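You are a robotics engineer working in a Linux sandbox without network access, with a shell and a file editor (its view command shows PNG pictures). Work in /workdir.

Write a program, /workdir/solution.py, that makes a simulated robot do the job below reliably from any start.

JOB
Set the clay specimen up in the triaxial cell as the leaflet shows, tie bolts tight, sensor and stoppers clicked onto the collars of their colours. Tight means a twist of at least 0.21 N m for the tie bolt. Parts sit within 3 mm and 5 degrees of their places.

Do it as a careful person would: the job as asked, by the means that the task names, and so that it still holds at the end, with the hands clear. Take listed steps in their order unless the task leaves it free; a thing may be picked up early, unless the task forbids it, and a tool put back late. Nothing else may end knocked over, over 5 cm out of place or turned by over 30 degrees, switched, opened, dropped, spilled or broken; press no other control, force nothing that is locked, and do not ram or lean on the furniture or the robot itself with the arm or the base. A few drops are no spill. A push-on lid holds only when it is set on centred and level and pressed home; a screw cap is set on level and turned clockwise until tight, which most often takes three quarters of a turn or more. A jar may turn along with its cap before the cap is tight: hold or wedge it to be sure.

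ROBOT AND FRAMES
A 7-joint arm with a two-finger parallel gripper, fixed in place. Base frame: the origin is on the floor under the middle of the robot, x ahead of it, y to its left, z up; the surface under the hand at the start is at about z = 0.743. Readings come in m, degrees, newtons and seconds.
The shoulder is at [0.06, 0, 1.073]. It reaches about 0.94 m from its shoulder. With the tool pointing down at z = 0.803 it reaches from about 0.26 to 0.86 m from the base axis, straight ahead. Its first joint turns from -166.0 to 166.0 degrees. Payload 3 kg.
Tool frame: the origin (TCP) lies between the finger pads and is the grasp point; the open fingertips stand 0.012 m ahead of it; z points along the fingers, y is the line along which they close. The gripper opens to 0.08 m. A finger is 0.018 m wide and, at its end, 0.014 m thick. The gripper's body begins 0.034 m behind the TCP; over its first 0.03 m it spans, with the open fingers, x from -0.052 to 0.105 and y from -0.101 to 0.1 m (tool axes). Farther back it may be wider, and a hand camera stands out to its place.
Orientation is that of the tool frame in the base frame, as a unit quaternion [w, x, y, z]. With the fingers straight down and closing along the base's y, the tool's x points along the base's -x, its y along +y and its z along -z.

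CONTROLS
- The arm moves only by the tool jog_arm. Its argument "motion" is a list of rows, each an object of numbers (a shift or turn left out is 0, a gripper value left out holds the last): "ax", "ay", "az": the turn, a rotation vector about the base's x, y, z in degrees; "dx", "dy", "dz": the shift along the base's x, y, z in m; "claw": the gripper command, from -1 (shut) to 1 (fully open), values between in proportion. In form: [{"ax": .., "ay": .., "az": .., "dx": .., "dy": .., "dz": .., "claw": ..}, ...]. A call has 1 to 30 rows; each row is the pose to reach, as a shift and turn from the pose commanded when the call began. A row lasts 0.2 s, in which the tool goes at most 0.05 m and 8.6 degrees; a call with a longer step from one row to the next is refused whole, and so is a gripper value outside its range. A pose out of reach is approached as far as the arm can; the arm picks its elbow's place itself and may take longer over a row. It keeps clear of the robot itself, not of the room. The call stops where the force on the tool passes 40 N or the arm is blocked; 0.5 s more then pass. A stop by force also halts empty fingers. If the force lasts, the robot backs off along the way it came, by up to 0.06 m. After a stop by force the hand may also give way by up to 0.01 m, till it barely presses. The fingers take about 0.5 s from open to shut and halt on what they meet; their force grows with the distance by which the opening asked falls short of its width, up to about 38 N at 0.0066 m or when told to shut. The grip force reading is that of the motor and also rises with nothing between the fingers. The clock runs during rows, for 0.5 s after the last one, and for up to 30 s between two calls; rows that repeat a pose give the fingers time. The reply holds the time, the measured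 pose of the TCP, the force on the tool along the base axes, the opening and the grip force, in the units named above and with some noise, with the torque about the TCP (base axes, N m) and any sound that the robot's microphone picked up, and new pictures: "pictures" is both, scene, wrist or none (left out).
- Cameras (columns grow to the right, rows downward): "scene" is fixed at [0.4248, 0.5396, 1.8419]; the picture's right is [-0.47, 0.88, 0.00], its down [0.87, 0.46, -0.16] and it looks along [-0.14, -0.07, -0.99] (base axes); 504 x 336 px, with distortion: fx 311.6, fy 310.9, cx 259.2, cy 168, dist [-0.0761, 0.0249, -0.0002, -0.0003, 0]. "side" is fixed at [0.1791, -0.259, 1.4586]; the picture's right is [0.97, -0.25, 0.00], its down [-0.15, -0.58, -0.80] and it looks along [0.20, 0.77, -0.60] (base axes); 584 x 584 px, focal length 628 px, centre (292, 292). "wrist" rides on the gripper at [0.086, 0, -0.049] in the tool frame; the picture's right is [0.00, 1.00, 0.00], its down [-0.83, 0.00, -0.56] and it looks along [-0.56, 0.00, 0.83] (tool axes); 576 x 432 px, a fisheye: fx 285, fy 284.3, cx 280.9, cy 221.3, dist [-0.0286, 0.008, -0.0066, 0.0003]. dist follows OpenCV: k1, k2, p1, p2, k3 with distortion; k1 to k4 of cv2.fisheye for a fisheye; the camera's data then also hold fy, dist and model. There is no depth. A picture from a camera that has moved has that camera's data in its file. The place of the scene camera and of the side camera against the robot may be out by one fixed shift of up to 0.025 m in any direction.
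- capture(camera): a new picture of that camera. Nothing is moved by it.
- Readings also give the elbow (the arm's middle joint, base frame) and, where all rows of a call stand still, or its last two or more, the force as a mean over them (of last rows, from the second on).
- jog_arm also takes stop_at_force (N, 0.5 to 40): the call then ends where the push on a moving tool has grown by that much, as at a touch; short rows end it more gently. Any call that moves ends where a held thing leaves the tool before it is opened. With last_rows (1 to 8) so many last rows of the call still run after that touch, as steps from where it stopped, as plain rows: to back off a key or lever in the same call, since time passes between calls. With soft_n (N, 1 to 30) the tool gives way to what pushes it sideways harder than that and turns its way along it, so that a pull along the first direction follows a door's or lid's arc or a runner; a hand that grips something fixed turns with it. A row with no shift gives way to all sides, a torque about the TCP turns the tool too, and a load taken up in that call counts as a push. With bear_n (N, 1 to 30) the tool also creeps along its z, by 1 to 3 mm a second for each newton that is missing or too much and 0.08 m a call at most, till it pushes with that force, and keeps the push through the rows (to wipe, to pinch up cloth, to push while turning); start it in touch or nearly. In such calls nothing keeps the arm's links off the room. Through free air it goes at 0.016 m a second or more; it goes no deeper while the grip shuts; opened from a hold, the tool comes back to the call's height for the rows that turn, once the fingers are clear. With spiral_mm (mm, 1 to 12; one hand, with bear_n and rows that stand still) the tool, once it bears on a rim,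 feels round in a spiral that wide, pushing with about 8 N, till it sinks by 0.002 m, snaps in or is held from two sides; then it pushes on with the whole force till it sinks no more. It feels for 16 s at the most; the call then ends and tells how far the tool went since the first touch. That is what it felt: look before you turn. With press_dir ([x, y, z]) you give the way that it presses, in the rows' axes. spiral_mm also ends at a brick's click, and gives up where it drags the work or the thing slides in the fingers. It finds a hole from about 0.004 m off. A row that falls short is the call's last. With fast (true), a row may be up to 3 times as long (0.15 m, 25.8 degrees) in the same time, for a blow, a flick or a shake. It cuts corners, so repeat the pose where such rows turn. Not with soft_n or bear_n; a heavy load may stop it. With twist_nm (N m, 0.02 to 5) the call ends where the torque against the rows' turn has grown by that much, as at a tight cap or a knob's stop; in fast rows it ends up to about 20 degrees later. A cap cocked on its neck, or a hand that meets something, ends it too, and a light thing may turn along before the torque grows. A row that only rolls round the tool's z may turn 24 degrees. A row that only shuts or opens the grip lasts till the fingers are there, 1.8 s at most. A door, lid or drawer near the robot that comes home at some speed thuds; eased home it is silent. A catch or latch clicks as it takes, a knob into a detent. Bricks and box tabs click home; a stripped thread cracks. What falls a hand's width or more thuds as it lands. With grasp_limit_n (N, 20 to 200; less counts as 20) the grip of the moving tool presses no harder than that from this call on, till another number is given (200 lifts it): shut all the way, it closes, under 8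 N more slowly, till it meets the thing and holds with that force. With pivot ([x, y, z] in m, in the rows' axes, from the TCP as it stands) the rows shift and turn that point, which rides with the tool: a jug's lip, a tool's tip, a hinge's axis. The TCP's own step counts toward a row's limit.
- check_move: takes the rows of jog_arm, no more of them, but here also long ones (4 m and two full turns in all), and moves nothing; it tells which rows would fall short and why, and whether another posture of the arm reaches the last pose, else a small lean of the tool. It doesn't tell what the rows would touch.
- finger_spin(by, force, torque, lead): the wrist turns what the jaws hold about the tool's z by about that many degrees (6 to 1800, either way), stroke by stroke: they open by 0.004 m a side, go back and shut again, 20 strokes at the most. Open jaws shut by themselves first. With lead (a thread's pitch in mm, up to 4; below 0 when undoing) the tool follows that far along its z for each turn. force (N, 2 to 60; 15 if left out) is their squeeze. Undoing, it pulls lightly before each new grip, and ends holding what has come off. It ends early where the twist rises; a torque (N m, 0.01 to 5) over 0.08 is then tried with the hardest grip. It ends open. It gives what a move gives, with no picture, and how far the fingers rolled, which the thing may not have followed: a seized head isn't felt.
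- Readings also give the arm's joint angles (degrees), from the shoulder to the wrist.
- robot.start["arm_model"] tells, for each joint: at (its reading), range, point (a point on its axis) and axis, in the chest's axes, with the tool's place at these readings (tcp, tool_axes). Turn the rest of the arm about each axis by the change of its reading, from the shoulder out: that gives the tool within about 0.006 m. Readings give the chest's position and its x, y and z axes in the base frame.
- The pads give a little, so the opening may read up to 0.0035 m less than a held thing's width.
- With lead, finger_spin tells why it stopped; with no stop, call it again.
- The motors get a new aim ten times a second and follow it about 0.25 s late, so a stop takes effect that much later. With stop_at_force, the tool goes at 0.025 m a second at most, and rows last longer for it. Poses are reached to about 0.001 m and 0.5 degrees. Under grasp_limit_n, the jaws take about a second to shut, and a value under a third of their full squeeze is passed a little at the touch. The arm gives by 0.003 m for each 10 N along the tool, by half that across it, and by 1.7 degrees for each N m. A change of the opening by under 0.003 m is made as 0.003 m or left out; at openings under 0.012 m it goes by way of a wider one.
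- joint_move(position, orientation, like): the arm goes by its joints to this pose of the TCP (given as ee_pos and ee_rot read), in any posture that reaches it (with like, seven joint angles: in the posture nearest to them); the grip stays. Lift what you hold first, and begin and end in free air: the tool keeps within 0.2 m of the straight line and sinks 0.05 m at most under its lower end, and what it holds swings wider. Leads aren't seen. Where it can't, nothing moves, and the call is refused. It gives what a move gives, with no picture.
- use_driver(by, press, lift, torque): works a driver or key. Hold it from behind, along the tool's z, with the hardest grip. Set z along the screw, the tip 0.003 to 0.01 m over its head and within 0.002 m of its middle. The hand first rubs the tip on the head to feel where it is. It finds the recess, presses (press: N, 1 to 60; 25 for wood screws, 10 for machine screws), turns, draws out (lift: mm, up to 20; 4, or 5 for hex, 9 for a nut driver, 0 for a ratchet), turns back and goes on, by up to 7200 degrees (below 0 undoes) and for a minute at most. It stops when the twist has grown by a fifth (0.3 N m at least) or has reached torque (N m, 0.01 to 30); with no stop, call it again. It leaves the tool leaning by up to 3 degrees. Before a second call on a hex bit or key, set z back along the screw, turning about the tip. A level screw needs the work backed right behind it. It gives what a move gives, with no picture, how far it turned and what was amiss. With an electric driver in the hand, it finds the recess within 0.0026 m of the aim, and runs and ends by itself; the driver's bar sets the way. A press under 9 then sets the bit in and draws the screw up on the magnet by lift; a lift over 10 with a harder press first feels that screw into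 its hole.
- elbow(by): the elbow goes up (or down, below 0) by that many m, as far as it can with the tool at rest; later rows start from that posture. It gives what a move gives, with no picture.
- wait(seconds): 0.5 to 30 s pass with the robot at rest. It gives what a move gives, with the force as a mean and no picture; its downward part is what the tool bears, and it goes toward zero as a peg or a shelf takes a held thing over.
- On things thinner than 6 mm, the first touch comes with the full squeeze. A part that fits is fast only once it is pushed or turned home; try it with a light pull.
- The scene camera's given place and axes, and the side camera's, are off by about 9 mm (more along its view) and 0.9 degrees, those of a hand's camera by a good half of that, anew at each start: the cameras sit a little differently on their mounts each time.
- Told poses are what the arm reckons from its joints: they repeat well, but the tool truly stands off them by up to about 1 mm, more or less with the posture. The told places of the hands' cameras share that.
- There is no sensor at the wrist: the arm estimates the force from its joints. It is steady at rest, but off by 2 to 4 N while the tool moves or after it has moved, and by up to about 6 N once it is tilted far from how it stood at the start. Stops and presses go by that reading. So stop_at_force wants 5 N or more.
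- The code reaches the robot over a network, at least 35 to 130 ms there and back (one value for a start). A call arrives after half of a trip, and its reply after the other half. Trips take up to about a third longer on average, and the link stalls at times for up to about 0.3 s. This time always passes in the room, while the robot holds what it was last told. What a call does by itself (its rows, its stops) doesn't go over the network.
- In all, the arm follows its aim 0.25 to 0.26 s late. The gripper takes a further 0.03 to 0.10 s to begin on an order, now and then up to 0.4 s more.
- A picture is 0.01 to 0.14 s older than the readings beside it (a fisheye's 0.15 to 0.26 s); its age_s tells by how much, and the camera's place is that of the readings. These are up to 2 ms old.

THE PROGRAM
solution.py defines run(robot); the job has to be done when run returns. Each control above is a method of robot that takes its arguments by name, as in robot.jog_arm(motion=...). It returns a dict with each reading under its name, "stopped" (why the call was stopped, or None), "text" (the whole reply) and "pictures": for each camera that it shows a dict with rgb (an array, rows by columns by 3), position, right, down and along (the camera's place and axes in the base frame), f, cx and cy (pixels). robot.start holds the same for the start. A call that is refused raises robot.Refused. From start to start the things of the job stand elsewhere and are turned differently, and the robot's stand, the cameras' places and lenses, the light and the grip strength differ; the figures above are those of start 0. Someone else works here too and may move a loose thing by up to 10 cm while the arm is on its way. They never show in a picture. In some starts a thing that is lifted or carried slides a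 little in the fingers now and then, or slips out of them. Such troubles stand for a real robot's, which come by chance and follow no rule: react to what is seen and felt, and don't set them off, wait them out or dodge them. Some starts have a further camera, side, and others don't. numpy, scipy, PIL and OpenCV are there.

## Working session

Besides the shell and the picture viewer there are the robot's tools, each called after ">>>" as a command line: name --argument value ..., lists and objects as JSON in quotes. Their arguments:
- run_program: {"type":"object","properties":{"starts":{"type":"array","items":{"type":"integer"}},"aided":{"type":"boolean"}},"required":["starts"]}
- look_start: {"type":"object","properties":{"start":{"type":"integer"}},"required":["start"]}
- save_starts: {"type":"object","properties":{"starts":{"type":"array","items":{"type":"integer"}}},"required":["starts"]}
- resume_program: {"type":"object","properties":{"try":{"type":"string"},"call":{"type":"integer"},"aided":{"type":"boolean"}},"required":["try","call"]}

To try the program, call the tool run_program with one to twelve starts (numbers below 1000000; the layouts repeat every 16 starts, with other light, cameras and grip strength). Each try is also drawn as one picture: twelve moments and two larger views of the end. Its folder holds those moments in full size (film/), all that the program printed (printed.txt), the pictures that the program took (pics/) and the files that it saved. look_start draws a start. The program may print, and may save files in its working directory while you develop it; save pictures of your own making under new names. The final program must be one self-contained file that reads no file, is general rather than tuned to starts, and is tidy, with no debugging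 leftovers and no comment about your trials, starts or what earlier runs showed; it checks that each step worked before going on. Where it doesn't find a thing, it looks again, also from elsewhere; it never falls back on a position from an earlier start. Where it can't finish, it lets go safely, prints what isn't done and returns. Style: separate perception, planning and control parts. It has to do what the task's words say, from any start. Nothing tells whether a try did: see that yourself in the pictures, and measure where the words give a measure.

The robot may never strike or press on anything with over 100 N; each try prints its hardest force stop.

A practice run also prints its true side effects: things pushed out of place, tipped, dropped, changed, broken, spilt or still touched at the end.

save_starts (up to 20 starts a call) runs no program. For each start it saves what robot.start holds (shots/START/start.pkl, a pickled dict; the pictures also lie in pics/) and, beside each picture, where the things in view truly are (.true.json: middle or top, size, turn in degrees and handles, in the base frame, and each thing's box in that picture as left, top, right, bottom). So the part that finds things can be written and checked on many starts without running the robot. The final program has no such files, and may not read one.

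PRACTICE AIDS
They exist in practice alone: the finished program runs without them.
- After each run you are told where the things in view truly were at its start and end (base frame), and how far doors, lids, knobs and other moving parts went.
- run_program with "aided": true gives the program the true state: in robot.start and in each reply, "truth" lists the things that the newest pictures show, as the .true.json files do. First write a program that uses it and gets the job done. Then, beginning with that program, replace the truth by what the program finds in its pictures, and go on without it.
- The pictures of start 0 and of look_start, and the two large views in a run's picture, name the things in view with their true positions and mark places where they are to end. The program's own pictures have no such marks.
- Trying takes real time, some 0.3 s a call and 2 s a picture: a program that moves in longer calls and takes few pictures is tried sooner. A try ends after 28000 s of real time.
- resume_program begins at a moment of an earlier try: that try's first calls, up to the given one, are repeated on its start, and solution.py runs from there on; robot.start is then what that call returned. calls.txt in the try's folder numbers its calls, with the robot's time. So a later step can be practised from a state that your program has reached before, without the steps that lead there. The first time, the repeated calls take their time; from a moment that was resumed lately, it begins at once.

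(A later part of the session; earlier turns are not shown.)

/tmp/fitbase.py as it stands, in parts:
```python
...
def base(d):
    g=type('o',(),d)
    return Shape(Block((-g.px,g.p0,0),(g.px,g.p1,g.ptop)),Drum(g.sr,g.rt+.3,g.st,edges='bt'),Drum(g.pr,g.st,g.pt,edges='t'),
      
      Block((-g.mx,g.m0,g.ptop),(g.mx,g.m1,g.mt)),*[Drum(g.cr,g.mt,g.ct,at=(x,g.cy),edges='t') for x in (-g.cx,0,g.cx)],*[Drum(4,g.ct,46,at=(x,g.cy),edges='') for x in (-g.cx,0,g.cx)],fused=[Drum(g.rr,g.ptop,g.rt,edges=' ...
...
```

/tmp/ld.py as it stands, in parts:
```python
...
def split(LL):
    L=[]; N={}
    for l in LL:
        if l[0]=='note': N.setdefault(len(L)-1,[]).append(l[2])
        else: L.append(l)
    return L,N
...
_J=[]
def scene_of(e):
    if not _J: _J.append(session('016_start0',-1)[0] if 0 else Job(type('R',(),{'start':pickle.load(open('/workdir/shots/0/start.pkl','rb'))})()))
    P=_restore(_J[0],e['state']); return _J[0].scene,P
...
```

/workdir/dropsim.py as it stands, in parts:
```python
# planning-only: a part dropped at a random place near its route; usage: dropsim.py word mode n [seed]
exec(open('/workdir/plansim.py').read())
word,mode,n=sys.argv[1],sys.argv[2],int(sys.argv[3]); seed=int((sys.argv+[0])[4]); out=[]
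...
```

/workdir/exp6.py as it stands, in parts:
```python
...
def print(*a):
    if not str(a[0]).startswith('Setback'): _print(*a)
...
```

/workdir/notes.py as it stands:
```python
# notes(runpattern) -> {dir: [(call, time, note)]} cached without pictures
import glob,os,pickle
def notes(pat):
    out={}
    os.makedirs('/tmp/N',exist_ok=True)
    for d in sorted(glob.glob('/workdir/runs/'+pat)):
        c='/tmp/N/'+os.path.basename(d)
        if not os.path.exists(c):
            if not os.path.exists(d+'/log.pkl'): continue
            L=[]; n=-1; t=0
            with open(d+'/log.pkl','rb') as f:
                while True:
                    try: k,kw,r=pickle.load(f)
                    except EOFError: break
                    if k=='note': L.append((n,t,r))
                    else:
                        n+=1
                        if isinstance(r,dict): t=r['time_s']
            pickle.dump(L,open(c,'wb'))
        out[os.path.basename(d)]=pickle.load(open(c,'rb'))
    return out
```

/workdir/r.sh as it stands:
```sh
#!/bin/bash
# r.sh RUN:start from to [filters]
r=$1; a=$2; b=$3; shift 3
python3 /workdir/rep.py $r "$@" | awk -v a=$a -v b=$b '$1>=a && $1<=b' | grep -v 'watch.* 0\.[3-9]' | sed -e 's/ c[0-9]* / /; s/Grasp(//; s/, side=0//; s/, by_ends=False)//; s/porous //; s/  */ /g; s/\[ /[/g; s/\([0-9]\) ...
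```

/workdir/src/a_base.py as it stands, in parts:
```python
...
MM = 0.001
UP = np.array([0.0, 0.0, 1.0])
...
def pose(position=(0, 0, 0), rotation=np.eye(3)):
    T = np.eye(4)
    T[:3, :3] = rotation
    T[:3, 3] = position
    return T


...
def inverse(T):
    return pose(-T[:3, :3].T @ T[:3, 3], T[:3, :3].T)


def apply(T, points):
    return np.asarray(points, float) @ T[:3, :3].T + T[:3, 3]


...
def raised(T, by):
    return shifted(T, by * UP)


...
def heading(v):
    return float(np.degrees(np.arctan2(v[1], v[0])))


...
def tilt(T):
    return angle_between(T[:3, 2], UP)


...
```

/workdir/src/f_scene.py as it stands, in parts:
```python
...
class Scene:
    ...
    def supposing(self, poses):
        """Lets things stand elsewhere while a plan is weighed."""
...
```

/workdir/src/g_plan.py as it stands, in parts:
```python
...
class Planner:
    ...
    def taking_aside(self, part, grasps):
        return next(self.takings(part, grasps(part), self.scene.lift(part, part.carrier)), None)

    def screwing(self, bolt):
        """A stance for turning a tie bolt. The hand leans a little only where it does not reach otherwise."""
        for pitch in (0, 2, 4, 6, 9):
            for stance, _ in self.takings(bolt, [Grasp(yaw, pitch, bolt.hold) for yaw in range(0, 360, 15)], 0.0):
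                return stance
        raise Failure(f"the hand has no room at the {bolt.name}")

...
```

>>> run_program --starts '[51,52,53,54,55,56,57,59]' --aided true

```text
start 51: the program ran to its end; ended at 1768 s after 884 calls; force stops 0; side effects: none; picture: runs/027_start51/film.png
truly, at the start (base frame, m): porous disc middle [0.565, 0.464, 0.771], turned 40.0 degrees; clay specimen middle [0.274, 0.433, 0.783], turned 114.0 degrees; porous disc middle [0.613, 0.407, 0.771], turned 40.0 degrees; top platen middle [0.203, 0.649, 0.753], turned -148.0 degrees; cell wall middle [0.265, 0.731, 0.81], turned -135.0 degrees; cell head middle [0.114, 0.84, 0.766], turned -143.0 degrees; loading piston middle [0.428, 0.413, 0.79], turned 75.0 degrees; steel ball middle [0.658, 0.353, 0.778], turned 40.0 degrees; tie bolt middle [0.631, 0.487, 0.844], turned 40.0 degrees; tie bolt middle [0.67, 0.441, 0.844], turned 40.0 degrees; tie bolt middle [0.708, 0.395, 0.844], turned 40.0 degrees; blue stopper middle [0.455, 0.342, 0.756], turned 55.0 degrees; pressure sensor middle [0.362, 0.311, 0.756], turned 167.0 degrees; red stopper middle [0.481, 0.204, 0.756], turned 83.0 degrees; cell base middle [0.362, 0.569, 0.768], turned -47.0 degrees
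truly, at the end (base frame, m): porous disc middle [0.377, 0.584, 0.794], turned 9.0 degrees; clay specimen middle [0.379, 0.584, 0.835], turned -134.0 degrees; porous disc middle [0.379, 0.584, 0.876], turned 72.0 degrees; top platen middle [0.378, 0.583, 0.887], turned 102.0 degrees; cell wall middle [0.223, 0.768, 0.795], turned -148.0 degrees; cell head middle [0.114, 0.84, 0.766], turned -143.0 degrees; loading piston middle [0.428, 0.413, 0.79], turned 75.0 degrees; steel ball middle [0.658, 0.353, 0.778], turned 40.0 degrees; tie bolt middle [0.632, 0.485, 0.844], turned 40.0 degrees; tie bolt middle [0.671, 0.439, 0.844], turned 40.0 degrees; tie bolt middle [0.709, 0.393, 0.844], turned 40.0 degrees; blue stopper middle [0.269, 0.55, 0.797], turned -103.0 degrees; pressure sensor middle [0.303, 0.513, 0.804], turned 55.0 degrees; red stopper middle [0.338, 0.477, 0.797], turned 18.0 degrees; cell base middle [0.362, 0.569, 0.768], turned -47.0 degrees; parts holder middle [0.641, 0.417, 0.768], turned -50.0 degrees
FAILED cell wall
real 1961 cpu 484

start 52: the program ran to its end; ended at 2603 s after 1222 calls; force stops 0; side effects: tx red on the floor; picture: runs/027_start52/film.png
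truly, at the start (base frame, m): porous disc middle [0.591, 0.495, 0.765], turned 46.0 degrees; clay specimen middle [0.194, 0.739, 0.777], turned 139.0 degrees; porous disc middle [0.645, 0.443, 0.765], turned 46.0 degrees; top platen middle [0.379, 0.42, 0.747], turned 32.0 degrees; cell wall middle [0.311, 0.786, 0.804], turned 59.0 degrees; cell head middle [0.027, 0.827, 0.76], turned 133.0 degrees; loading piston middle [0.473, 0.471, 0.784], turned -1.0 degrees; steel ball middle [0.696, 0.395, 0.772], turned 46.0 degrees; tie bolt middle [0.654, 0.525, 0.838], turned 46.0 degrees; tie bolt middle [0.698, 0.483, 0.838], turned 46.0 degrees; tie bolt middle [0.741, 0.442, 0.838], turned 46.0 degrees; blue stopper middle [0.476, 0.539, 0.75], turned 114.0 degrees; pressure sensor middle [0.462, 0.33, 0.75], turned 118.0 degrees; red stopper middle [0.326, 0.503, 0.75], turned 0.0 degrees; cell base middle [0.396, 0.642, 0.762], turned -45.0 degrees
truly, at the end (base frame, m): porous disc middle [0.413, 0.658, 0.788], turned -149.0 degrees; clay specimen middle [0.413, 0.656, 0.829], turned 71.0 degrees; porous disc middle [0.411, 0.657, 0.87], turned 138.0 degrees; top platen middle [0.413, 0.656, 0.881], turned -58.0 degrees; cell wall middle [0.411, 0.656, 0.835], turned 108.0 degrees; cell head middle [0.414, 0.647, 0.917], turned -164.0 degrees; loading piston middle [0.412, 0.656, 0.933], turned 94.0 degrees; steel ball middle [0.412, 0.656, 0.984], turned 50.0 degrees; tie bolt middle [0.482, 0.652, 0.756], turned -175.0 degrees; tie bolt middle [0.551, 0.653, 0.749], turned -134.0 degrees; tie bolt middle [0.428, 0.597, 0.854], turned -47.0 degrees; blue stopper middle [0.512, 0.509, 0.751], turned -88.0 degrees; pressure sensor middle [0.34, 0.585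, 0.798], turned 124.0 degrees; red stopper middle [0.836, 0.365, 0.011], turned 156.0 degrees; cell base middle [0.396, 0.642, 0.762], turned -45.0 degrees; leaflet middle [0.519, 0.855, 0.872], turned -45.0 degrees
FAILED tie bolt 1
FAILED tie bolt 2
FAILED blue stopper
FAILED red stopper
real 2914 cpu 784

start 53: the program ran to its end; ended at 1853 s after 896 calls; force stops 0; side effects: none; picture: runs/027_start53/film.png
truly, at the start (base frame, m): porous disc middle [0.45, 0.587, 0.763], turned 60.0 degrees; clay specimen middle [-0.118, 0.62, 0.775], turned -64.0 degrees; porous disc middle [0.515, 0.55, 0.763], turned 60.0 degrees; top platen middle [0.007, 0.563, 0.745], turned 133.0 degrees; cell wall middle [0.117, 0.748, 0.802], turned 145.0 degrees; cell head middle [-0.046, 0.772, 0.758], turned -50.0 degrees; loading piston middle [0.253, 0.366, 0.782], turned 62.0 degrees; steel ball middle [0.576, 0.515, 0.77], turned 60.0 degrees; tie bolt middle [0.504, 0.631, 0.836], turned 60.0 degrees; tie bolt middle [0.556, 0.601, 0.836], turned 60.0 degrees; tie bolt middle [0.608, 0.572, 0.836], turned 60.0 degrees; blue stopper middle [0.47, 0.344, 0.748], turned 55.0 degrees; pressure sensor middle [0.182, 0.475, 0.748], turned -158.0 degrees; red stopper middle [0.405, 0.484, 0.748], turned -100.0 degrees
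truly, at the end (base frame, m): porous disc middle [0.233, 0.646, 0.786], turned 153.0 degrees; clay specimen middle [0.234, 0.645, 0.827], turned 17.0 degrees; porous disc middle [0.234, 0.645, 0.868], turned 103.0 degrees; top platen middle [0.233, 0.644, 0.879], turned -20.0 degrees; cell wall middle [0.035, 0.856, 0.787], turned -132.0 degrees; cell head middle [-0.047, 0.772, 0.758], turned -50.0 degrees; loading piston middle [0.253, 0.366, 0.782], turned 62.0 degrees; steel ball middle [0.576, 0.515, 0.77], turned 60.0 degrees; tie bolt middle [0.504, 0.631, 0.836], turned 60.0 degrees; tie bolt middle [0.556, 0.601, 0.836], turned 60.0 degrees; tie bolt middle [0.608, 0.572, 0.836], turned 60.0 degrees; blue stopper middle [0.137, 0.585, 0.789], turned 73.0 degrees; pressure sensor middle [0.18, 0.558, 0.796], turned -41.0 degrees; red stopper middle [0.222, 0.532, 0.789], turned 2.0 degrees; cell base middle [0.222, 0.626, 0.76], turned -32.0 degrees; parts holder middle [0.537, 0.569, 0.76], turned -30.0 degrees
FAILED cell wall
real 1926 cpu 408

start 54: the program ran to its end; ended at 3549 s after 1650 calls; force stops 0; side effects: tx ball on the floor; picture: runs/027_start54/film.png
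truly, at the start (base frame, m): porous disc middle [0.506, -0.443, 0.774], turned -33.0 degrees; clay specimen middle [0.412, -0.317, 0.787], turned 30.0 degrees; porous disc middle [0.465, -0.506, 0.774], turned -33.0 degrees; top platen middle [0.743, 0.106, 0.757], turned -164.0 degrees; cell wall middle [0.925, 0.02, 0.814], turned 49.0 degrees; cell head middle [0.72, -0.064, 0.77], turned -92.0 degrees; loading piston middle [0.38, -0.382, 0.793], turned -47.0 degrees; steel ball middle [0.426, -0.565, 0.781], turned -33.0 degrees; tie bolt middle [0.546, -0.5, 0.847], turned -33.0 degrees; tie bolt middle [0.513, -0.55, 0.847], turned -33.0 degrees; tie bolt middle [0.481, -0.6, 0.847], turned -33.0 degrees; blue stopper middle [0.576, -0.351, 0.76], turned -49.0 degrees; pressure sensor middle [0.438, -0.196, 0.76], turned 24.0 degrees; red stopper middle [0.49, -0.132, 0.76], turned 19.0 degrees
truly, at the end (base frame, m): porous disc middle [0.641, -0.251, 0.797], turned 9.0 degrees; clay specimen middle [0.64, -0.25, 0.838], turned -102.0 degrees; porous disc middle [0.567, -0.013, 0.768], turned -11.0 degrees; top platen middle [0.64, -0.25, 0.884], turned -120.0 degrees; cell wall middle [0.64, -0.249, 0.845], turned 156.0 degrees; cell head middle [0.648, -0.255, 0.927], turned -122.0 degrees; loading piston middle [0.64, -0.249, 0.941], turned 14.0 degrees; steel ball middle [-1.988, -0.563, 0.017], turned -79.0 degrees; tie bolt middle [0.692, -0.283, 0.863], turned 120.0 degrees; tie bolt middle [0.643, -0.188, 0.863], turned -108.0 degrees; tie bolt middle [0.722, -0.314, 0.758], turned 163.0 degrees; blue stopper middle [0.581, -0.153, 0.8], turned -81.0 degrees; pressure sensor middle [0.554, -0.195, 0.807], turned 68.0 degrees; red stopper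 middle [0.527, -0.237, 0.8], turned 62.0 degrees; cell base middle [0.622, -0.238, 0.772], turned -122.0 degrees; parts holder middle [0.483, -0.529, 0.771], turned -123.0 degrees
FAILED upper porous disc
FAILED tie bolt 3
FAILED steel ball
real 3833 cpu 1328

start 55: the program ran to its end; ended at 1834 s after 951 calls; force stops 0; side effects: tx red on the floor; picture: runs/027_start55/film.png
truly, at the start (base frame, m): porous disc middle [0.567, 0.302, 0.759], turned 37.0 degrees; clay specimen middle [0.208, 0.571, 0.772], turned 5.0 degrees; porous disc middle [0.613, 0.243, 0.759], turned 37.0 degrees; top platen middle [0.437, 0.287, 0.742], turned 47.0 degrees; cell wall middle [0.395, 0.682, 0.799], turned 123.0 degrees; cell head middle [0.238, 0.749, 0.755], turned 39.0 degrees; loading piston middle [0.806, 0.312, 0.778], turned 73.0 degrees; steel ball middle [0.655, 0.187, 0.766], turned 37.0 degrees; tie bolt middle [0.634, 0.322, 0.832], turned 37.0 degrees; tie bolt middle [0.671, 0.274, 0.832], turned 37.0 degrees; tie bolt middle [0.707, 0.227, 0.832], turned 37.0 degrees; blue stopper middle [0.295, 0.372, 0.745], turned 13.0 degrees; pressure sensor middle [0.474, 0.112, 0.745], turned -175.0 degrees; red stopper middle [0.444, 0.181, 0.745], turned -34.0 degrees; cell base middle [0.429, 0.483, 0.757], turned -57.0 degrees; parts holder middle [0.641, 0.252, 0.756], turned -53.0 degrees
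truly, at the end (base frame, m): porous disc middle [0.447, 0.496, 0.782], turned 123.0 degrees; clay specimen middle [0.447, 0.494, 0.823], turned -117.0 degrees; porous disc middle [0.567, 0.302, 0.759], turned -64.0 degrees; top platen middle [0.447, 0.495, 0.869], turned -130.0 degrees; cell wall middle [0.495, 0.64, 0.784], turned 79.0 degrees; cell head middle [0.238, 0.749, 0.755], turned 39.0 degrees; loading piston middle [0.806, 0.312, 0.778], turned 73.0 degrees; steel ball middle [0.655, 0.187, 0.766], turned 37.0 degrees; tie bolt middle [0.634, 0.322, 0.832], turned 37.0 degrees; tie bolt middle [0.671, 0.274, 0.832], turned 37.0 degrees; tie bolt middle [0.707, 0.227, 0.832], turned 37.0 degrees; blue stopper middle [0.334, 0.481, 0.785], turned -145.0 degrees; pressure sensor middle [0.361, 0.439, 0.792], turned 83.0 degrees; red stopper middle [0.392, 0.293, 0.005], turned -175.0 degrees; cell base middle [0.429, 0.483, 0.757], turned -57.0 degrees; parts holder middle [0.641, 0.252, 0.756], turned -53.0 degrees
FAILED upper porous disc
FAILED cell wall
FAILED red stopper
real 2210 cpu 552

start 56: the program ran to its end; ended at 716 s after 328 calls; force stops 0; side effects: tx ball is still touched; picture: runs/027_start56/film.png
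truly, at the start (base frame, m): porous disc middle [0.58, 0.484, 0.762], turned 43.0 degrees; clay specimen middle [0.155, 0.564, 0.775], turned -145.0 degrees; porous disc middle [0.631, 0.428, 0.762], turned 43.0 degrees; top platen middle [0.109, 0.62, 0.745], turned 157.0 degrees; cell wall middle [0.233, 0.684, 0.802], turned -78.0 degrees; cell head middle [0.105, 0.83, 0.758], turned 17.0 degrees; loading piston middle [0.26, 0.467, 0.781], turned 43.0 degrees; steel ball middle [0.678, 0.377, 0.769], turned 43.0 degrees; tie bolt middle [0.645, 0.509, 0.835], turned 43.0 degrees; tie bolt middle [0.686, 0.465, 0.835], turned 43.0 degrees; tie bolt middle [0.726, 0.421, 0.835], turned 43.0 degrees; blue stopper middle [0.478, 0.238, 0.748], turned -6.0 degrees; pressure sensor middle [0.392, 0.294, 0.748], turned -169.0 degrees; red stopper middle [0.377, 0.418, 0.748], turned 95.0 degrees
truly, at the end (base frame, m): porous disc middle [0.372, 0.585, 0.785], turned -154.0 degrees; clay specimen middle [0.169, 0.621, 0.755], turned -143.0 degrees; porous disc middle [0.631, 0.428, 0.762], turned 43.0 degrees; top platen middle [0.109, 0.62, 0.745], turned 157.0 degrees; cell wall middle [0.127, 0.722, 0.786], turned -105.0 degrees; cell head middle [0.104, 0.832, 0.758], turned 14.0 degrees; loading piston middle [0.26, 0.467, 0.781], turned 43.0 degrees; steel ball middle [0.679, 0.377, 0.781], turned 43.0 degrees; tie bolt middle [0.645, 0.509, 0.835], turned 43.0 degrees; tie bolt middle [0.686, 0.465, 0.835], turned 43.0 degrees; tie bolt middle [0.726, 0.421, 0.835], turned 43.0 degrees; blue stopper middle [0.478, 0.238, 0.748], turned -6.0 degrees; pressure sensor middle [0.392, 0.294, 0.748], turned -169.0 degrees; red stopper middle [0.377, 0.418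, 0.748], turned 95.0 degrees; parts holder middle [0.658, 0.44, 0.759], turned -47.0 degrees; mould partition middle [0.896, 0.586, 0.757], turned 41.0 degrees
FAILED cell wall
CRASH TypeError("'NoneType' object is not subscriptable") free_spots
real 855 cpu 195

start 57: the program ran to its end; ended at 2412 s after 1093 calls; force stops 0; side effects: tx blue on the floor; picture: runs/027_start57/film.png
truly, at the start (base frame, m): porous disc middle [0.625, 0.519, 0.775], turned 20.0 degrees; clay specimen middle [0.322, 0.778, 0.788], turned -51.0 degrees; porous disc middle [0.651, 0.449, 0.775], turned 20.0 degrees; top platen middle [0.106, 0.636, 0.758], turned 151.0 degrees; cell wall middle [0.246, 0.691, 0.815], turned 43.0 degrees; cell head middle [0.153, 0.834, 0.771], turned -13.0 degrees; loading piston middle [0.545, 0.592, 0.794], turned 21.0 degrees; steel ball middle [0.676, 0.383, 0.782], turned 20.0 degrees; tie bolt middle [0.695, 0.518, 0.848], turned 20.0 degrees; tie bolt middle [0.716, 0.462, 0.848], turned 20.0 degrees; tie bolt middle [0.737, 0.406, 0.848], turned 20.0 degrees; blue stopper middle [0.443, 0.34, 0.761], turned -146.0 degrees; pressure sensor middle [0.614, 0.277, 0.761], turned -97.0 degrees; red stopper middle [0.214, 0.513, 0.761], turned 66.0 degrees
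truly, at the end (base frame, m): porous disc middle [0.401, 0.618, 0.798], turned 172.0 degrees; clay specimen middle [0.403, 0.618, 0.839], turned 65.0 degrees; porous disc middle [0.404, 0.618, 0.88], turned -163.0 degrees; top platen middle [0.402, 0.618, 0.891], turned -120.0 degrees; cell wall middle [0.402, 0.618, 0.846], turned -30.0 degrees; cell head middle [0.393, 0.62, 0.928], turned 74.0 degrees; loading piston middle [0.501, 0.602, 0.769], turned -126.0 degrees; steel ball middle [0.676, 0.383, 0.782], turned 21.0 degrees; tie bolt middle [0.556, 0.64, 0.759], turned -124.0 degrees; tie bolt middle [0.582, 0.547, 0.763], turned -104.0 degrees; tie bolt middle [0.417, 0.557, 0.864], turned -43.0 degrees; blue stopper middle [0.256, 0.512, 0.021], turned -174.0 degrees; pressure sensor middle [0.255, 0.541, 0.761], turned 93.0 degrees; red stopper middle [0.364, 0.51, 0.801], turned -85.0 degrees; cell base middle [0.386, 0.602, 0.773], turned -45.0 degrees; parts holder middle [0.681, 0.449, 0.772], turned -69.0 degrees
FAILED tie bolt 1
FAILED tie bolt 2
FAILED loading piston
FAILED blue stopper
FAILED pressure sensor
real 3015 cpu 1050

start 59: the program ran to its end; ended at 1698 s after 871 calls; force stops 0; side effects: none; picture: runs/027_start59/film.png
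truly, at the start (base frame, m): porous disc middle [0.591, 0.361, 0.755], turned 28.0 degrees; clay specimen middle [0.242, 0.497, 0.768], turned 13.0 degrees; porous disc middle [0.626, 0.295, 0.755], turned 28.0 degrees; top platen middle [0.264, 0.623, 0.738], turned -159.0 degrees; cell wall middle [0.381, 0.687, 0.795], turned 26.0 degrees; cell head middle [0.22, 0.798, 0.751], turned -81.0 degrees; loading piston middle [0.455, 0.358, 0.775], turned -88.0 degrees; steel ball middle [0.659, 0.234, 0.762], turned 28.0 degrees; tie bolt middle [0.66, 0.37, 0.828], turned 28.0 degrees; tie bolt middle [0.688, 0.317, 0.828], turned 28.0 degrees; tie bolt middle [0.716, 0.265, 0.828], turned 28.0 degrees; blue stopper middle [0.401, 0.34, 0.741], turned 24.0 degrees; pressure sensor middle [0.535, 0.203, 0.741], turned 113.0 degrees; red stopper middle [0.533, 0.105, 0.741], turned 29.0 degrees; cell base middle [0.433, 0.504, 0.753], turned -60.0 degrees; leaflet middle [0.576, 0.724, 0.863], turned -58.0 degrees
truly, at the end (base frame, m): porous disc middle [0.505, 0.465, 0.746], turned 34.0 degrees; clay specimen middle [0.452, 0.514, 0.813], turned 0.0 degrees; porous disc middle [0.452, 0.514, 0.854], turned -115.0 degrees; top platen middle [0.452, 0.515, 0.865], turned -61.0 degrees; cell wall middle [0.505, 0.62, 0.792], turned 31.0 degrees; cell head middle [0.22, 0.798, 0.751], turned -81.0 degrees; loading piston middle [0.455, 0.358, 0.775], turned -88.0 degrees; steel ball middle [0.659, 0.234, 0.762], turned 28.0 degrees; tie bolt middle [0.66, 0.37, 0.828], turned 28.0 degrees; tie bolt middle [0.688, 0.317, 0.828], turned 28.0 degrees; tie bolt middle [0.716, 0.265, 0.828], turned 28.0 degrees; blue stopper middle [0.338, 0.506, 0.781], turned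 -90.0 degrees; pressure sensor middle [0.363, 0.463, 0.788], turned -18.0 degrees; red stopper middle [0.389, 0.42, 0.781], turned -150.0 degrees; cell base middle [0.433, 0.504, 0.753], turned -59.0 degrees; parts holder middle [0.655, 0.3, 0.753], turned -62.0 degrees
FAILED lower porous disc
FAILED cell wall
real 1888 cpu 430
```

```bash
cd /workdir; python3 drops.py 27 2>&1 | cut -c1-130; cat drops.py | head -40
```

```text
== 51
85 lower disc 214 -29 107 > 214 15 10 t24 err 1 
143 specimen 0 0 82 > 24 -93 48 t90 err 1 
244 upper disc 208 -9 149 > 249 -15 3 t0 err 1 
303 platen -68 -76 125 > -106 -82 7 t0 err 1 
364 wall -59 26 188 > -240 14 49 t90 err 226 notfound*2,left,notfound*2,FAIL
609 blue 221 -150 74 > 229 -141 11 t90 err 1 
712 sensor 251 -126 38 > 309 -191 11 t90 err 1 red left
825 red 242 -153 82 > 345 -201 11 t90 err 1 
== 52
81 lower disc 163 -10 80 > 208 -2 15 t0 err 2 
136 specimen -125 -88 65 > -195 -151 21 t90 err 3 
202 upper disc 234 -28 119 > 275 -45 5 t0 err 2 
263 platen 100 -144 103 > 126 -174 9 t0 err 2 
325 wall -139 -25 144 > -149 -3 66 t0 err 1 
384 head -208 -69 129 > -254 -71 22 t0 err 2 
447 bolt 1 118 47 185 > 59 55 21 t93 err 2 left,noroom bolt 1*3,FAIL
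524 bolt 2 172 61 150 > 100 95 11 t86 err 3 noroom bolt 2*4,FAIL
554 bolt 3 260 18 138 > 332 -32 15 t90 err 2 
654 piston 119 -113 115 > 171 -55 11 t86 err 3 blue left
798 ball 287 -28 140 > 330 -37 9 t21 err 3 blue left*2,arm was stopped: stopped in ro*2
951 blue 149 -18 205 > 173 -35 13 t90 err 3 FAIL
983 sensor 151 -157 67 > 222 -216 13 t90 err 3 
1086 red 82 -202 87 > 508 86 -726 t90 err False notfound*5,FAIL
== 53
80 lower disc 123 45 58 > 175 56 13 t0 err 1 
136 specimen -102 -92 73 > -136 -50 18 t90 err 1 
202 upper disc 279 0 107 > 282 9 3 t0 err 0 
261 platen -30 -82 153 > -159 -43 7 t180 err 1 wall left
364 wall -141 18 138 > -280 73 49 t90 err 120 notfound*5,FAIL
600 blue 222 -140 51 > 255 -105 11 t90 err 2 
684 sensor 135 -189 117 > 106 -174 11 t90 err 1 
784 red 291 -151 35 > 274 -100 11 t90 err 1 
== 54
82 blue 122 -42 117 > 218 -101 11 t90 err 0 
115 lower disc 104 -2 78 > 148 -10 3 t0 err 0 
170 specimen 38 -27 83 > 72 -63 51 t0 err 3 unseated
261 upper disc 215 -37 179 > 240 -49 19 t90 err 1 left,head left,left,FAIL
431 platen -277 -70 63 > -317 -81 8 t0 err 1 
487 wall -211 39 122 > -251 36 73 t10 err 241 notfound*2
653 head -204 -51 165 > -209 -39 21 t0 err 1 
719 bolt 1 195 73 124 > 320 55 98 t1 err 178 blue left
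885 bolt 2 249 49 114 > 183 61 43 t110 err 2 
1001 bolt 3 254 24 127 > 0 61 114 t0 err 143 noroom bolt 3*4,FAIL
1058 piston 166 -89 117 > 143 -123 9 t86 err 1 
1169 ball 354 -66 184 > 1676 -2035 -731 t78 err False notfound*5,FAIL
1435 sensor 0 -101 56 > 6 -148 16 t104 err 1 
1555 red 51 -114 87 > -16 -226 11 t90 err 1 
== 55
76 lower disc 145 -60 81 > 188 -63 3 t0 err 0 
130 specimen -73 -44 74 > -110 -74 38 t0 err 0 
189 upper disc 200 -57 160 > 236 -58 3 t0 err 0 left
266 platen 19 -56 185 > 54 -63 21 t0 err 3 unseated,upper disc left,FAIL
529 wall -170 28 172 > -96 119 50 t90 err 92 notfound*3,noroom wall*2,FAIL
711 blue -15 -165 82 > 26 -174 19 t0 err 1 
774 sensor 241 -188 80 > 420 -48 11 t90 err 1 red left,red notfound*4,FAIL
== 56
74 lower disc 143 31 66 > 186 33 3 t0 err 0 
129 specimen -65 -74 78 > -158 -131 19 t90 err 1 
158 wall -132 -86 77 > -262 -100 49 t90 err 247 notfound*4,FAIL
== 57
98 lower disc 104 10 90 > 147 8 2 t0 err 1 
153 wall -234 -87 25 > -172 -68 64 t0 err 1 
185 specimen -7 3 96 > -150 33 18 t90 err 0 
320 upper disc 216 43 177 > 250 35 9 t23 err 1 
416 platen -170 -128 73 > -196 -159 7 t0 err 1 
506 head -304 -58 121 > -320 -35 20 t0 err 1 
570 bolt 1 162 123 128 > 109 90 15 t82 err 4 noroom bolt 1*4,FAIL
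620 bolt 2 225 83 130 > 176 79 12 t90 err 97 noroom bolt 2*4,FAIL
699 bolt 3 377 56 145 > 311 12 13 t90 err 6 unseated,noroom piston*5,FAIL
829 blue 3 -139 79 > -27 -177 -729 t90 err 760 noroom blue*4,FAIL
915 sensor 63 -142 81 > -54 -152 10 t90 err 0 red left,left*2,FAIL
1008 red -15 -177 67 > -32 -205 10 t90 err 1 
== 59
83 lower disc 25 8 102 > 72 17 15 t0 err 2 noroom lower disc*4,FAIL
109 specimen -51 -130 71 > -77 -168 37 t0 err 1 
165 upper disc 165 -38 118 > 206 -33 2 t0 err 1 
225 platen -97 -79 111 > -122 -111 7 t0 err 0 
285 wall -137 30 140 > -63 99 61 t84 err 307 notfound*5,FAIL
500 blue -2 -157 82 > 43 -171 18 t0 err 1 
597 sensor 51 -160 121 > -79 -161 10 t90 err 0 slipped
739 red 229 -99 81 > 99 13 10 t90 err 1 
# drops.py RUN : collects each forced drop into /tmp/D/RUN_start_n.pkl and tabulates
exec(open('/tmp/ld.py').read())
import os
os.makedirs('/tmp/D',exist_ok=True)
def stream(d):
    with open(d+'/log.pkl','rb') as f:
        while True:
            try: yield pickle.load(f)
            except EOFError: return
short=lambda s:s.replace('the ','').replace('porous ','').replace('loading ','').replace('pressure ','').replace('clay ','').replace('cell ','').replace('tie ','').replace('top ','').replace('steel ','').replace(' stopper','').replace(' out of fingers','').replace('had left its place','left').replace('does not sit right','unseated').replace('hand has no room at','noroom').replace('was not found','notfound')[:30]
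for d in runs(int(sys.argv[1])):
    n=-1; E=[]; e=None
    for k,kw,r in stream(d):
        if k=='note':
            if r[0]=='drop': e=dict(name=r[1],T=r[2],n=n,calls=[],state=None,sb=[],open=True,found=None,d=d); E.append(e)
            if not e: continue
            if r[0]=='step' and e['state'] is None: e['state']=r[3][0]
            if r[0]=='search' and e['open']: e['open']=False; e['found']=(r[2],r[3][0])
            if r[0]=='setback': e['sb'].append(short(r[3][0]))
            if r[0]=='failed': e['sb'].append('FAIL')
            continue
        n+=1
        if e and e['open'] and isinstance(r,dict) and r.get('pictures') and len(e['calls'])<4: e['calls'].append(r)
    print('==',d[-2:])
    for e in E:
        if e['state'] is None: continue
        pickle.dump(e,open('/tmp/D/%s_%04d.pkl'%(os.path.basename(d).replace('start',''),e['n']),'wb'))
        B=np.array(e['state']['things']['cell base'][0] or e['state']['things']['cell base'][3]); tr=[x for r in e['calls'] for x in r.get('truth') or []]
        x=true_of(e['name'],e['T'][:3,3],tr[::-1])
        sb=[k+('' if len(g)==1 else '*%d'%len(g)) for k,g in ((k,list(g)) for k,g in itertools.groupby(e['sb'][1:]))]
        sb=sb[:sb.index('FAIL')+1] if 'FAIL' in sb else sb
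        f=lambda p:' '.join('%d'%v for v in apply(inverse(B),p)/MM)
        print(e['n'],short(e['name']),f(e['T'][:3,3]),'>',x and f(x['centre'])+' t%d'%x['tilt'],'err',e['found'] and e['found'][0] is not None and x and '%.0f'%np.linalg.norm(terr(e['name'],e['found'][0],[x])),','.join(sb).replace(short(e['name'])+' ','')[:70])
```

```bash
cd /workdir && cat > /tmp/q5.py <<'EOF'
exec(open('/workdir/plansim.py').read()); sys.path.insert(0,'/workdir')
from notes import notes
def noroom(pat):
  for d,L in notes(pat).items():
    seen=set()
    for n,t,r in L:
        if r[0]=='step': st=r[3][0]
        if r[0]=='setback' and 'no room' in r[3][0] and r[3][0] not in seen:
            seen.add(r[3][0]); S,N=scene_of(dict(state=st)); yield d[1:3]+'_'+d[-2:]+'_%d'%n,S,N,r[3][0].split('room at the ')[1],L,n
def cases(pat):
  for tag,S,N,name,L,n in noroom(pat):
    st=next((r[3][0] for m,t,r in L if m>=n and r[0]=='step' and r[3][0]['things'][name][0]),None)
    if st: S,N=scene_of(dict(state=st)); yield tag,S,_J[0].planner,N[name]
if sys.argv[0].endswith('q5.py'):
  for tag,S,P,part in cases(sys.argv[1]):
    L=inverse(S.base.pose)@part.pose; out=[]
    def can(): return 'P' if P.taking_aside(part,plain_grasps) else 's' if P.taking_aside(part,slight_grasps) else '-'
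    tower=[p for p in S.parts if p.carrier is S.base and p is not part and p.pose[2,3]>0]; hb=[p for p in S.kinds['bolts'] if p.carrier is S.holder and p is not part]
    for name,gone in (('now',[]),('hb',hb),('head',[p for p in tower if S.parts.index(p)>4]),('wall',[p for p in tower if S.parts.index(p)>3]),('all',tower),('all+hb',tower+hb)):
        if gone or name=='now':
          with S.supposing({p:raised(p.pose,-1) for p in gone}): out.append(name+':'+can())
          if out[-1][-1]!='-': break
    print(tag,part.name,(apply(L,part.length/2*MM*UP)/MM).round(),'t%d'%tilt(L),'yaw',round(heading(L[:3,2])),*out,flush=True)
EOF
(python3 /tmp/q5.py '027*' > /tmp/p0.txt 2>&1 & python3 /tmp/q5.py '025*' > /tmp/p1.txt 2>&1; wait); cat /tmp/p0.txt /tmp/p1.txt
```

```text
Still running in the background as job /tmp/bash_jobs.1000/0c4810e6a87f (pid 10641).
```

```bash
cat /tmp/p0.txt /tmp/p1.txt
```

```text
27_52_492 tie bolt 1 [61. 56. 18.] t93 yaw 141 now:- hb:- head:- wall:s
27_52_533 tie bolt 2 [102.  93.   9.] t86 yaw 175 now:- hb:- head:- wall:- all:- all+hb:-
27_54_1037 tie bolt 3 [ 12. 103.   9.] t86 yaw 4 now:- head:- wall:- all:- all+hb:-
27_55_682 cell wall [328. 326.  65.] t0 yaw -7 now:- hb:- all:- all+hb:-
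27_57_584 tie bolt 1 [110.  90.  19.] t86 yaw -153 now:- hb:- head:- wall:- all:P
27_57_629 tie bolt 2 [ 91. 125.   9.] t86 yaw -173 now:- hb:- head:- wall:- all:- all+hb:-
27_57_808 loading piston [-84. -75.   9.] t85 yaw 86 now:- head:- wall:- all:- all+hb:-
27_57_862 blue stopper [ 12. -65.  21.] t89 yaw 110 now:- head:- wall:- all:- all+hb:-
27_59_92 lower porous disc [72. 19. 14.] t0 yaw 26 now:- hb:- all+hb:-
25_40_1040 cell wall [ -1.  -4. 101.] t0 yaw 160 now:- hb:- head:P
25_41_523 upper porous disc [-58. -63.  14.] t0 yaw 80 now:- hb:- all:- all+hb:-
25_41_1029 tie bolt 2 [89. 89.  9.] t86 yaw 164 now:- hb:- head:- wall:- all:- all+hb:-
25_41_1112 tie bolt 3 [246.  42.   9.] t86 yaw 155 now:s
25_41_1226 loading piston [334.  72.  19.] t85 yaw -28 now:- head:- wall:- all:- all+hb:-
25_43_154 lower porous disc [-59.  53.  14.] t0 yaw 18 now:- hb:- all+hb:-
25_43_154 clay specimen [ 96. -70.  19.] t89 yaw 156 now:s
25_43_460 upper porous disc [ -58. -105.   14.] t0 yaw 19 now:s
25_43_643 tie bolt 2 [83. 30.  9.] t86 yaw -91 now:- hb:- head:- wall:- all:s
25_43_751 loading piston [216.  75.  19.] t85 yaw 174 now:- head:- wall:- all:- all+hb:-
25_44_320 clay specimen [ 2.  1. 86.] t0 yaw -29 now:- hb:- all:P
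25_44_1060 blue stopper [114. -26.  11.] t89 yaw -53 now:- head:P
25_45_609 lower porous disc [201.  87.  25.] t7 yaw 20 now:s
25_45_609 clay specimen [253.  68.  29.] t89 yaw 167 now:s
25_45_633 upper porous disc [283.  69.  26.] t2 yaw 20 now:- hb:s
```

```bash
cd /workdir && kill -- -$(cat /tmp/bash_jobs.1000/0c4810e6a87f/pid) 2>/dev/null; W=140 ./r.sh 27:52 740 960 search confirm pick gap setback watch | grep -v 'down\|touch' | sed 's/, by_ends=False//; s/, shift=(0, 0, 0)//; s/, roll=0.0//; s/, skew=0.0//; s/np.float64//g'
```

```text
741 t1717 pick loading piston yaw=-178.82256656107506, pitch=-48, hold=82, [94 63 1 72 -
746 t1726 confirm loading piston err [-0.7 -0.9 -2.4] tilt 85.5/86 0.718
748 t1730 confirm loading piston err [-0.8 -0.9 -2.5] tilt 85.5/86 0.814
750 t1732 gap loading piston 0.0235 30.7
783 t1791 pick steel ball yaw=(45.0), pitch=0, hold=8, cost= [32 58 -0 72 0 50
786 t1797 confirm steel ball err [-0.9 -0.8 -2.9] tilt 0.0/0 0.655
788 t1800 confirm steel ball err [-1.2 -0.5 -2.7] tilt 0.0/0 0.646
790 t1803 gap steel ball 0.0143 30.9
798 t1813 setback set the steel ball in the steel ball slipped out of the fingers
807 t1829 search steel ball err [-2.4 -0.8 -1.3] tilt 0.0/21 0.545 None
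818 t1852 pick steel ball yaw=(45.0), pitch=0, hold=8, cost= [35 50 -0 91 0 38
821 t1858 confirm steel ball err [-0.7 0 -1.9] tilt 0.0/21 0.666
823 t1862 confirm steel ball err [-0.7 0.2 -1.6] tilt 0.0/21 0.76
825 t1864 gap steel ball 0.0143 30.4
847 t1898 pick blue stopper yaw=93.0460602808042, pitch=-10, hold=27, roll=0, skew=40, cost= [43 57 9 79 -24
850 t1903 confirm blue stopper err [-0.6 -0.1 -2.4] tilt 90.0/90 0.736
850 t1903 watch red stopper 0.299
852 t1907 confirm blue stopper err [-0.6 -0.1 -2.6] tilt 90.0/90 0.832
854 t1909 gap blue stopper 0.0269 31
856 t1913 setback set the blue stopper in the blue stopper had left its place
869 t1931 search blue stopper err [-0.5 -1.1 -1.4] tilt 90.0/90 0.611 None
875 t1953 pick blue stopper yaw=106.36906175938907, pitch=0, hold=27, roll=0, skew=40, cost= [39 57 12 80 -1
878 t1957 confirm blue stopper err [-1.1 -0.4 -1.5] tilt 90.0/90 0.748
880 t1961 confirm blue stopper err [-1.1 -0.3 -1.7] tilt 90.0/90 0.816
882 t1964 gap blue stopper 0.0269 30.6
884 t1967 setback set the blue stopper in the blue stopper had left its place
899 t1988 search blue stopper err [-0.5 -1 -2.4] tilt 90.0/90 0.646 None
907 t2011 pick blue stopper yaw=120.25647861136662, pitch=0, hold=27, co [39 57 12 80 -1
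910 t2016 confirm blue stopper err [-0.6 -0.3 -2.4] tilt 90.0/90 0.792
911 t2019 setback set the blue stopper in the arm was stopped: stopped in row 3: the force on the tool changed by as much as was asked; the 
922 t2040 pick blue stopper yaw=120.67920256858395, pitch=0, hold=27, co [39 57 12 80 -1
925 t2044 confirm blue stopper err [-0.7 -0.5 -2.5] tilt 90.0/90 0.783
926 t2047 setback set the blue stopper in the arm was stopped: stopped in row 3: the force on the tool changed by as much as was asked; the 
937 t2067 pick blue stopper yaw=120.65699661111009, pitch=0, hold=27, co [39 57 12 80 -1
940 t2072 confirm blue stopper err [-0.5 -0.3 -2.5] tilt 90.0/90 0.792
942 t2076 confirm blue stopper err [-0.7 -0.3 -2.6] tilt 90.0/90 0.713
944 t2078 gap blue stopper 0.0204 30.8
951 t2092 setback set the blue stopper in the blue stopper slipped out of the fingers
```

```bash
cd /workdir && for s in 51 52 53 54 55 56 57 59; do W=100 ./r.sh 26:$s 0 100 cal | grep -v STOP| sed "s/^/$s: /"; done; W=120 ./r.sh 27:52 0 330 cal base seat down| grep -v STOP; python3 - <<'EOF'
from notes import *
import numpy as np
for d,L in notes('02[2-7]*').items():
    c=[(round(r[2][2,3]*1000,1),round(r[3][0],2)) for n,t,r in L if r[0]=='cal']; print(d[1:3],d[-2:],[(round(x[0]-c[-1][0],1),x[1]) for x in c],end=' | ')
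EOF
```

```text
51: 22 t40 cal cell base err [0.7 -0.2 -0.1] tilt 0.0/0 yaw 0.4 0.776
51: 69 t165 cal cell base err [0.5 -0.2 0.4] tilt 0.0/0 yaw 0.4 0.823
52: 20 t39 cal cell base err [1.6 -1.6 -1.6] tilt 0.0/0 yaw 0.1 0.807
52: 64 t174 cal cell base err [0.6 -0.5 -1.4] tilt 0.0/0 yaw 0.6 0.853
53: 20 t35 cal cell base err [-0.1 0.5 -0.2] tilt 0.0/0 yaw -0.1 0.798
53: 72 t198 cal cell base err [0.2 0.6 0.2] tilt 0.0/0 yaw -0.1 0.836
54: 20 t34 cal cell base err [0.7 -0.9 -0.6] tilt 0.0/0 yaw -0.5 0.804
54: 67 t168 cal cell base err [0.6 -0.9 -0.1] tilt 0.0/0 yaw -0.5 0.85
55: 18 t31 cal cell base err [-0.2 0 -0.7] tilt 0.0/0 yaw -0.4 0.804
55: 60 t145 cal cell base err [0 -0 -0.2] tilt 0.0/0 yaw -0.4 0.849
56: 20 t36 cal cell base err [-0.1 -0.6 -0.6] tilt 0.0/0 yaw -0.6 0.775
56: 57 t152 cal cell base err [0.1 -0.3 -0.4] tilt 0.0/0 yaw -0.4 0.819
57: 20 t36 cal cell base err [-0.1 0.9 0.1] tilt 0.0/0 yaw -0.4 0.825
57: 81 t202 cal cell base err [0.4 0.5 0.2] tilt 0.0/0 yaw -0.4 0.869
59: 20 t32 cal cell base err [0.8 -0.4 -0.4] tilt 0.0/0 yaw 0.4 0.805
59: 65 t153 cal cell base err [0.5 -0.2 0.1] tilt 0.0/0 yaw 0.5 0.853
20 t39 cal cell base err [1.6 -1.6 -1.6] tilt 0.0/0 yaw 0.0 0.803
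64 t175 cal cell base err [0.7 -0.4 -1.3] tilt 0.0/0 yaw 0.7 0.851
112 t261 down lower disc [0.9 0.4 0.7] False [-1.1, -1.2, 2.6]
119 t277 base cell base err [0.7 -0.5 -1.3] tilt 0.0/0 yaw 0.7 0.893 moved [-0 -0.1 0 ] 0.0
119 t277 seat lower disc err [0.3 -1.3 -2.6] tilt 0.4/0 0.907 [1 0.1 0.5] 0.436
150 t337 base cell base err [0.7 -0.7 -1.3] tilt 0.0/0 yaw 0.7 0.892 moved [0.1 -0.3 -0 ] 0.0
150 t337 seat lower disc err [0.3 -1.3 -3 ] tilt 0.1/0 0.923 [1 0.1 0.2] 0.0768
177 t381 down clay specimen [-0.1 -0 0.9] False [1.1, 0.4, 1.6]
185 t398 base cell base err [0.9 -0.9 -1.3] tilt 0.0/0 yaw 0.7 0.88 moved [0.2 -0.4 0 ] 0.0
185 t398 seat clay specimen err [-0.5 -1.1 -2.2] tilt 0.2/0 0.876 [1.1 -1.6 0.8] 0.228
216 t456 base cell base err [1 -0.8 -1.3] tilt 0.0/0 yaw 0.7 0.877 moved [0.3 -0.3 -0 ] 0.0
216 t456 seat clay specimen err [-0.4 -0.8 -2.4] tilt 0.2/0 0.869 [1.2 -1.3 0.6] 0.21
238 t491 down upper disc [0.4 -0.2 0.8] False [-1.0, -1.7, 3.1]
245 t505 base cell base err [1.1 -0.8 -1.3] tilt 0.0/0 yaw 0.7 0.869 moved [0.5 -0.4 -0 ] 0.0
245 t505 seat upper disc err [0.6 -0.3 -2.6] tilt 0.7/0 0.901 [-0.2 0.5 0.2] 0.662
277 t558 base cell base err [1.2 -0.7 -1.3] tilt 0.0/0 yaw 0.7 0.871 moved [0.1 0.1 0 ] 0.0
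277 t558 seat upper disc err [0.6 -0.3 -2.3] tilt 0.3/0 0.898 [-0.2 0.5 0.5] 0.327
302 t601 down top platen [0.5 0.3 0.5] False [-0.8, -1.5, 1.6]
309 t618 base cell base err [1.3 -0.9 -1.3] tilt 0.0/0 yaw 0.7 0.87 moved [0.1 -0.1 0 ] 0.0
309 t618 seat top platen err [-0.3 -0.1 -2.4] tilt 0.6/0 0.902 [0.9 -0.3 0.3] 0.574
22 10 [(np.float64(-0.2), 0.79), (np.float64(0.0), 0.85)] | 22 11 [(np.float64(-1.1), 0.79), (np.float64(0.0), 0.83)] | 22 12 [(np.float64(-0.3), 0.79), (np.float64(0.0), 0.83)] | 22 13 [(np.float64(-0.5), 0.82), (np.float64(0.0), 0.87)] | 22 14 [(np.float64(-0.8), 0.8), (np.float64(0.0), 0.86)] | 22 15 [(np.float64(-0.9), 0.81), (np.float64(0.0), 0.85)] | 22 t6 [(np.float64(-0.6), 0.78), (np.float64(0.0), 0.84)] | 22 t8 [(np.float64(-0.7), 0.81), (np.float64(0.0), 0.84)] | 23 t0 [(np.float64(-0.5), 0.77), (np.float64(0.0), 0.82)] | 23 t1 [(np.float64(-0.4), 0.79), (np.float64(0.0), 0.84)] | 23 t3 [(np.float64(-0.3), 0.78), (np.float64(0.0), 0.82)] | 23 t5 [(np.float64(-0.4), 0.78), (np.float64(0.0), 0.83)] | 24 32 [(np.float64(-0.5), 0.78), (np.float64(0.0), 0.84)] | 24 33 [(np.float64(-0.5), 0.81), (np.float64(0.0), 0.87)] | 24 34 [(np.float64(-1.1), 0.82), (np.float64(0.0), 0.87)] | 24 35 [(np.float64(-0.2), 0.8), (np.float64(0.0), 0.85)] | 24 36 [(np.float64(-0.4), 0.79), (np.float64(0.0), 0.84)] | 24 37 [(np.float64(-0.1), 0.79), (np.float64(0.0), 0.83)] | 24 38 [(np.float64(-0.4), 0.81), (np.float64(0.0), 0.86)] | 24 39 [(np.float64(-0.5), 0.81), (np.float64(0.0), 0.85)] | 25 40 [(np.float64(-0.4), 0.77), (np.float64(0.0), 0.84)] | 25 41 [(np.float64(-0.7), 0.8), (np.float64(0.0), 0.85)] | 25 43 [(np.float64(-0.8), 0.81), (np.float64(0.0), 0.87)] | 25 44 [(np.float64(-0.4), 0.79), (np.float64(0.0), 0.84)] | 25 45 [(np.float64(-0.4), 0.83), (np.float64(0.0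), 0.87)] | 25 46 [(np.float64(-0.2), 0.79), (np.float64(0.0), 0.83)] | 25 47 [(np.float64(-0.3), 0.83), (np.float64(0.0), 0.86)] | 25 48 [(np.float64(-0.4), 0.8), (np.float64(0.0), 0.85)] | 25 49 [(np.float64(-0.3), 0.79), (np.float64(0.0), 0.85)] | 25 50 [(np.float64(-0.6), 0.8), (np.float64(0.0), 0.86)] | 26 51 [(np.float64(-0.5), 0.78), (np.float64(0.0), 0.82)] | 26 52 [(np.float64(-0.2), 0.81), (np.float64(0.0), 0.85)] | 26 53 [(np.float64(-0.4), 0.8), (np.float64(0.0), 0.84)] | 26 54 [(np.float64(-0.5), 0.8), (np.float64(0.0), 0.85)] | 26 55 [(np.float64(-0.5), 0.8), (np.float64(0.0), 0.85)] | 26 56 [(np.float64(-0.2), 0.77), (np.float64(0.0), 0.82)] | 26 57 [(np.float64(-0.1), 0.82), (np.float64(0.0), 0.87)] | 26 59 [(np.float64(-0.5), 0.81), (np.float64(0.0), 0.85)] | 27 51 [(np.float64(-0.5), 0.77), (np.float64(0.0), 0.82)] | 27 52 [(np.float64(-0.3), 0.8), (np.float64(0.0), 0.85)] | 27 53 [(np.float64(-0.4), 0.8), (np.float64(0.0), 0.84)] | 27 54 [(np.float64(-0.4), 0.8), (np.float64(0.0), 0.85)] | 27 55 [(np.float64(-0.3), 0.8), (np.float64(0.0), 0.85)] | 27 56 [(np.float64(-0.2), 0.77), (np.float64(0.0), 0.82)] | 27 57 [(np.float64(0.0), 0.82), (np.float64(0.0), 0.87)] | 27 59 [(np.float64(-0.8), 0.8), (np.float64(0.0), 0.85)] | 
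```

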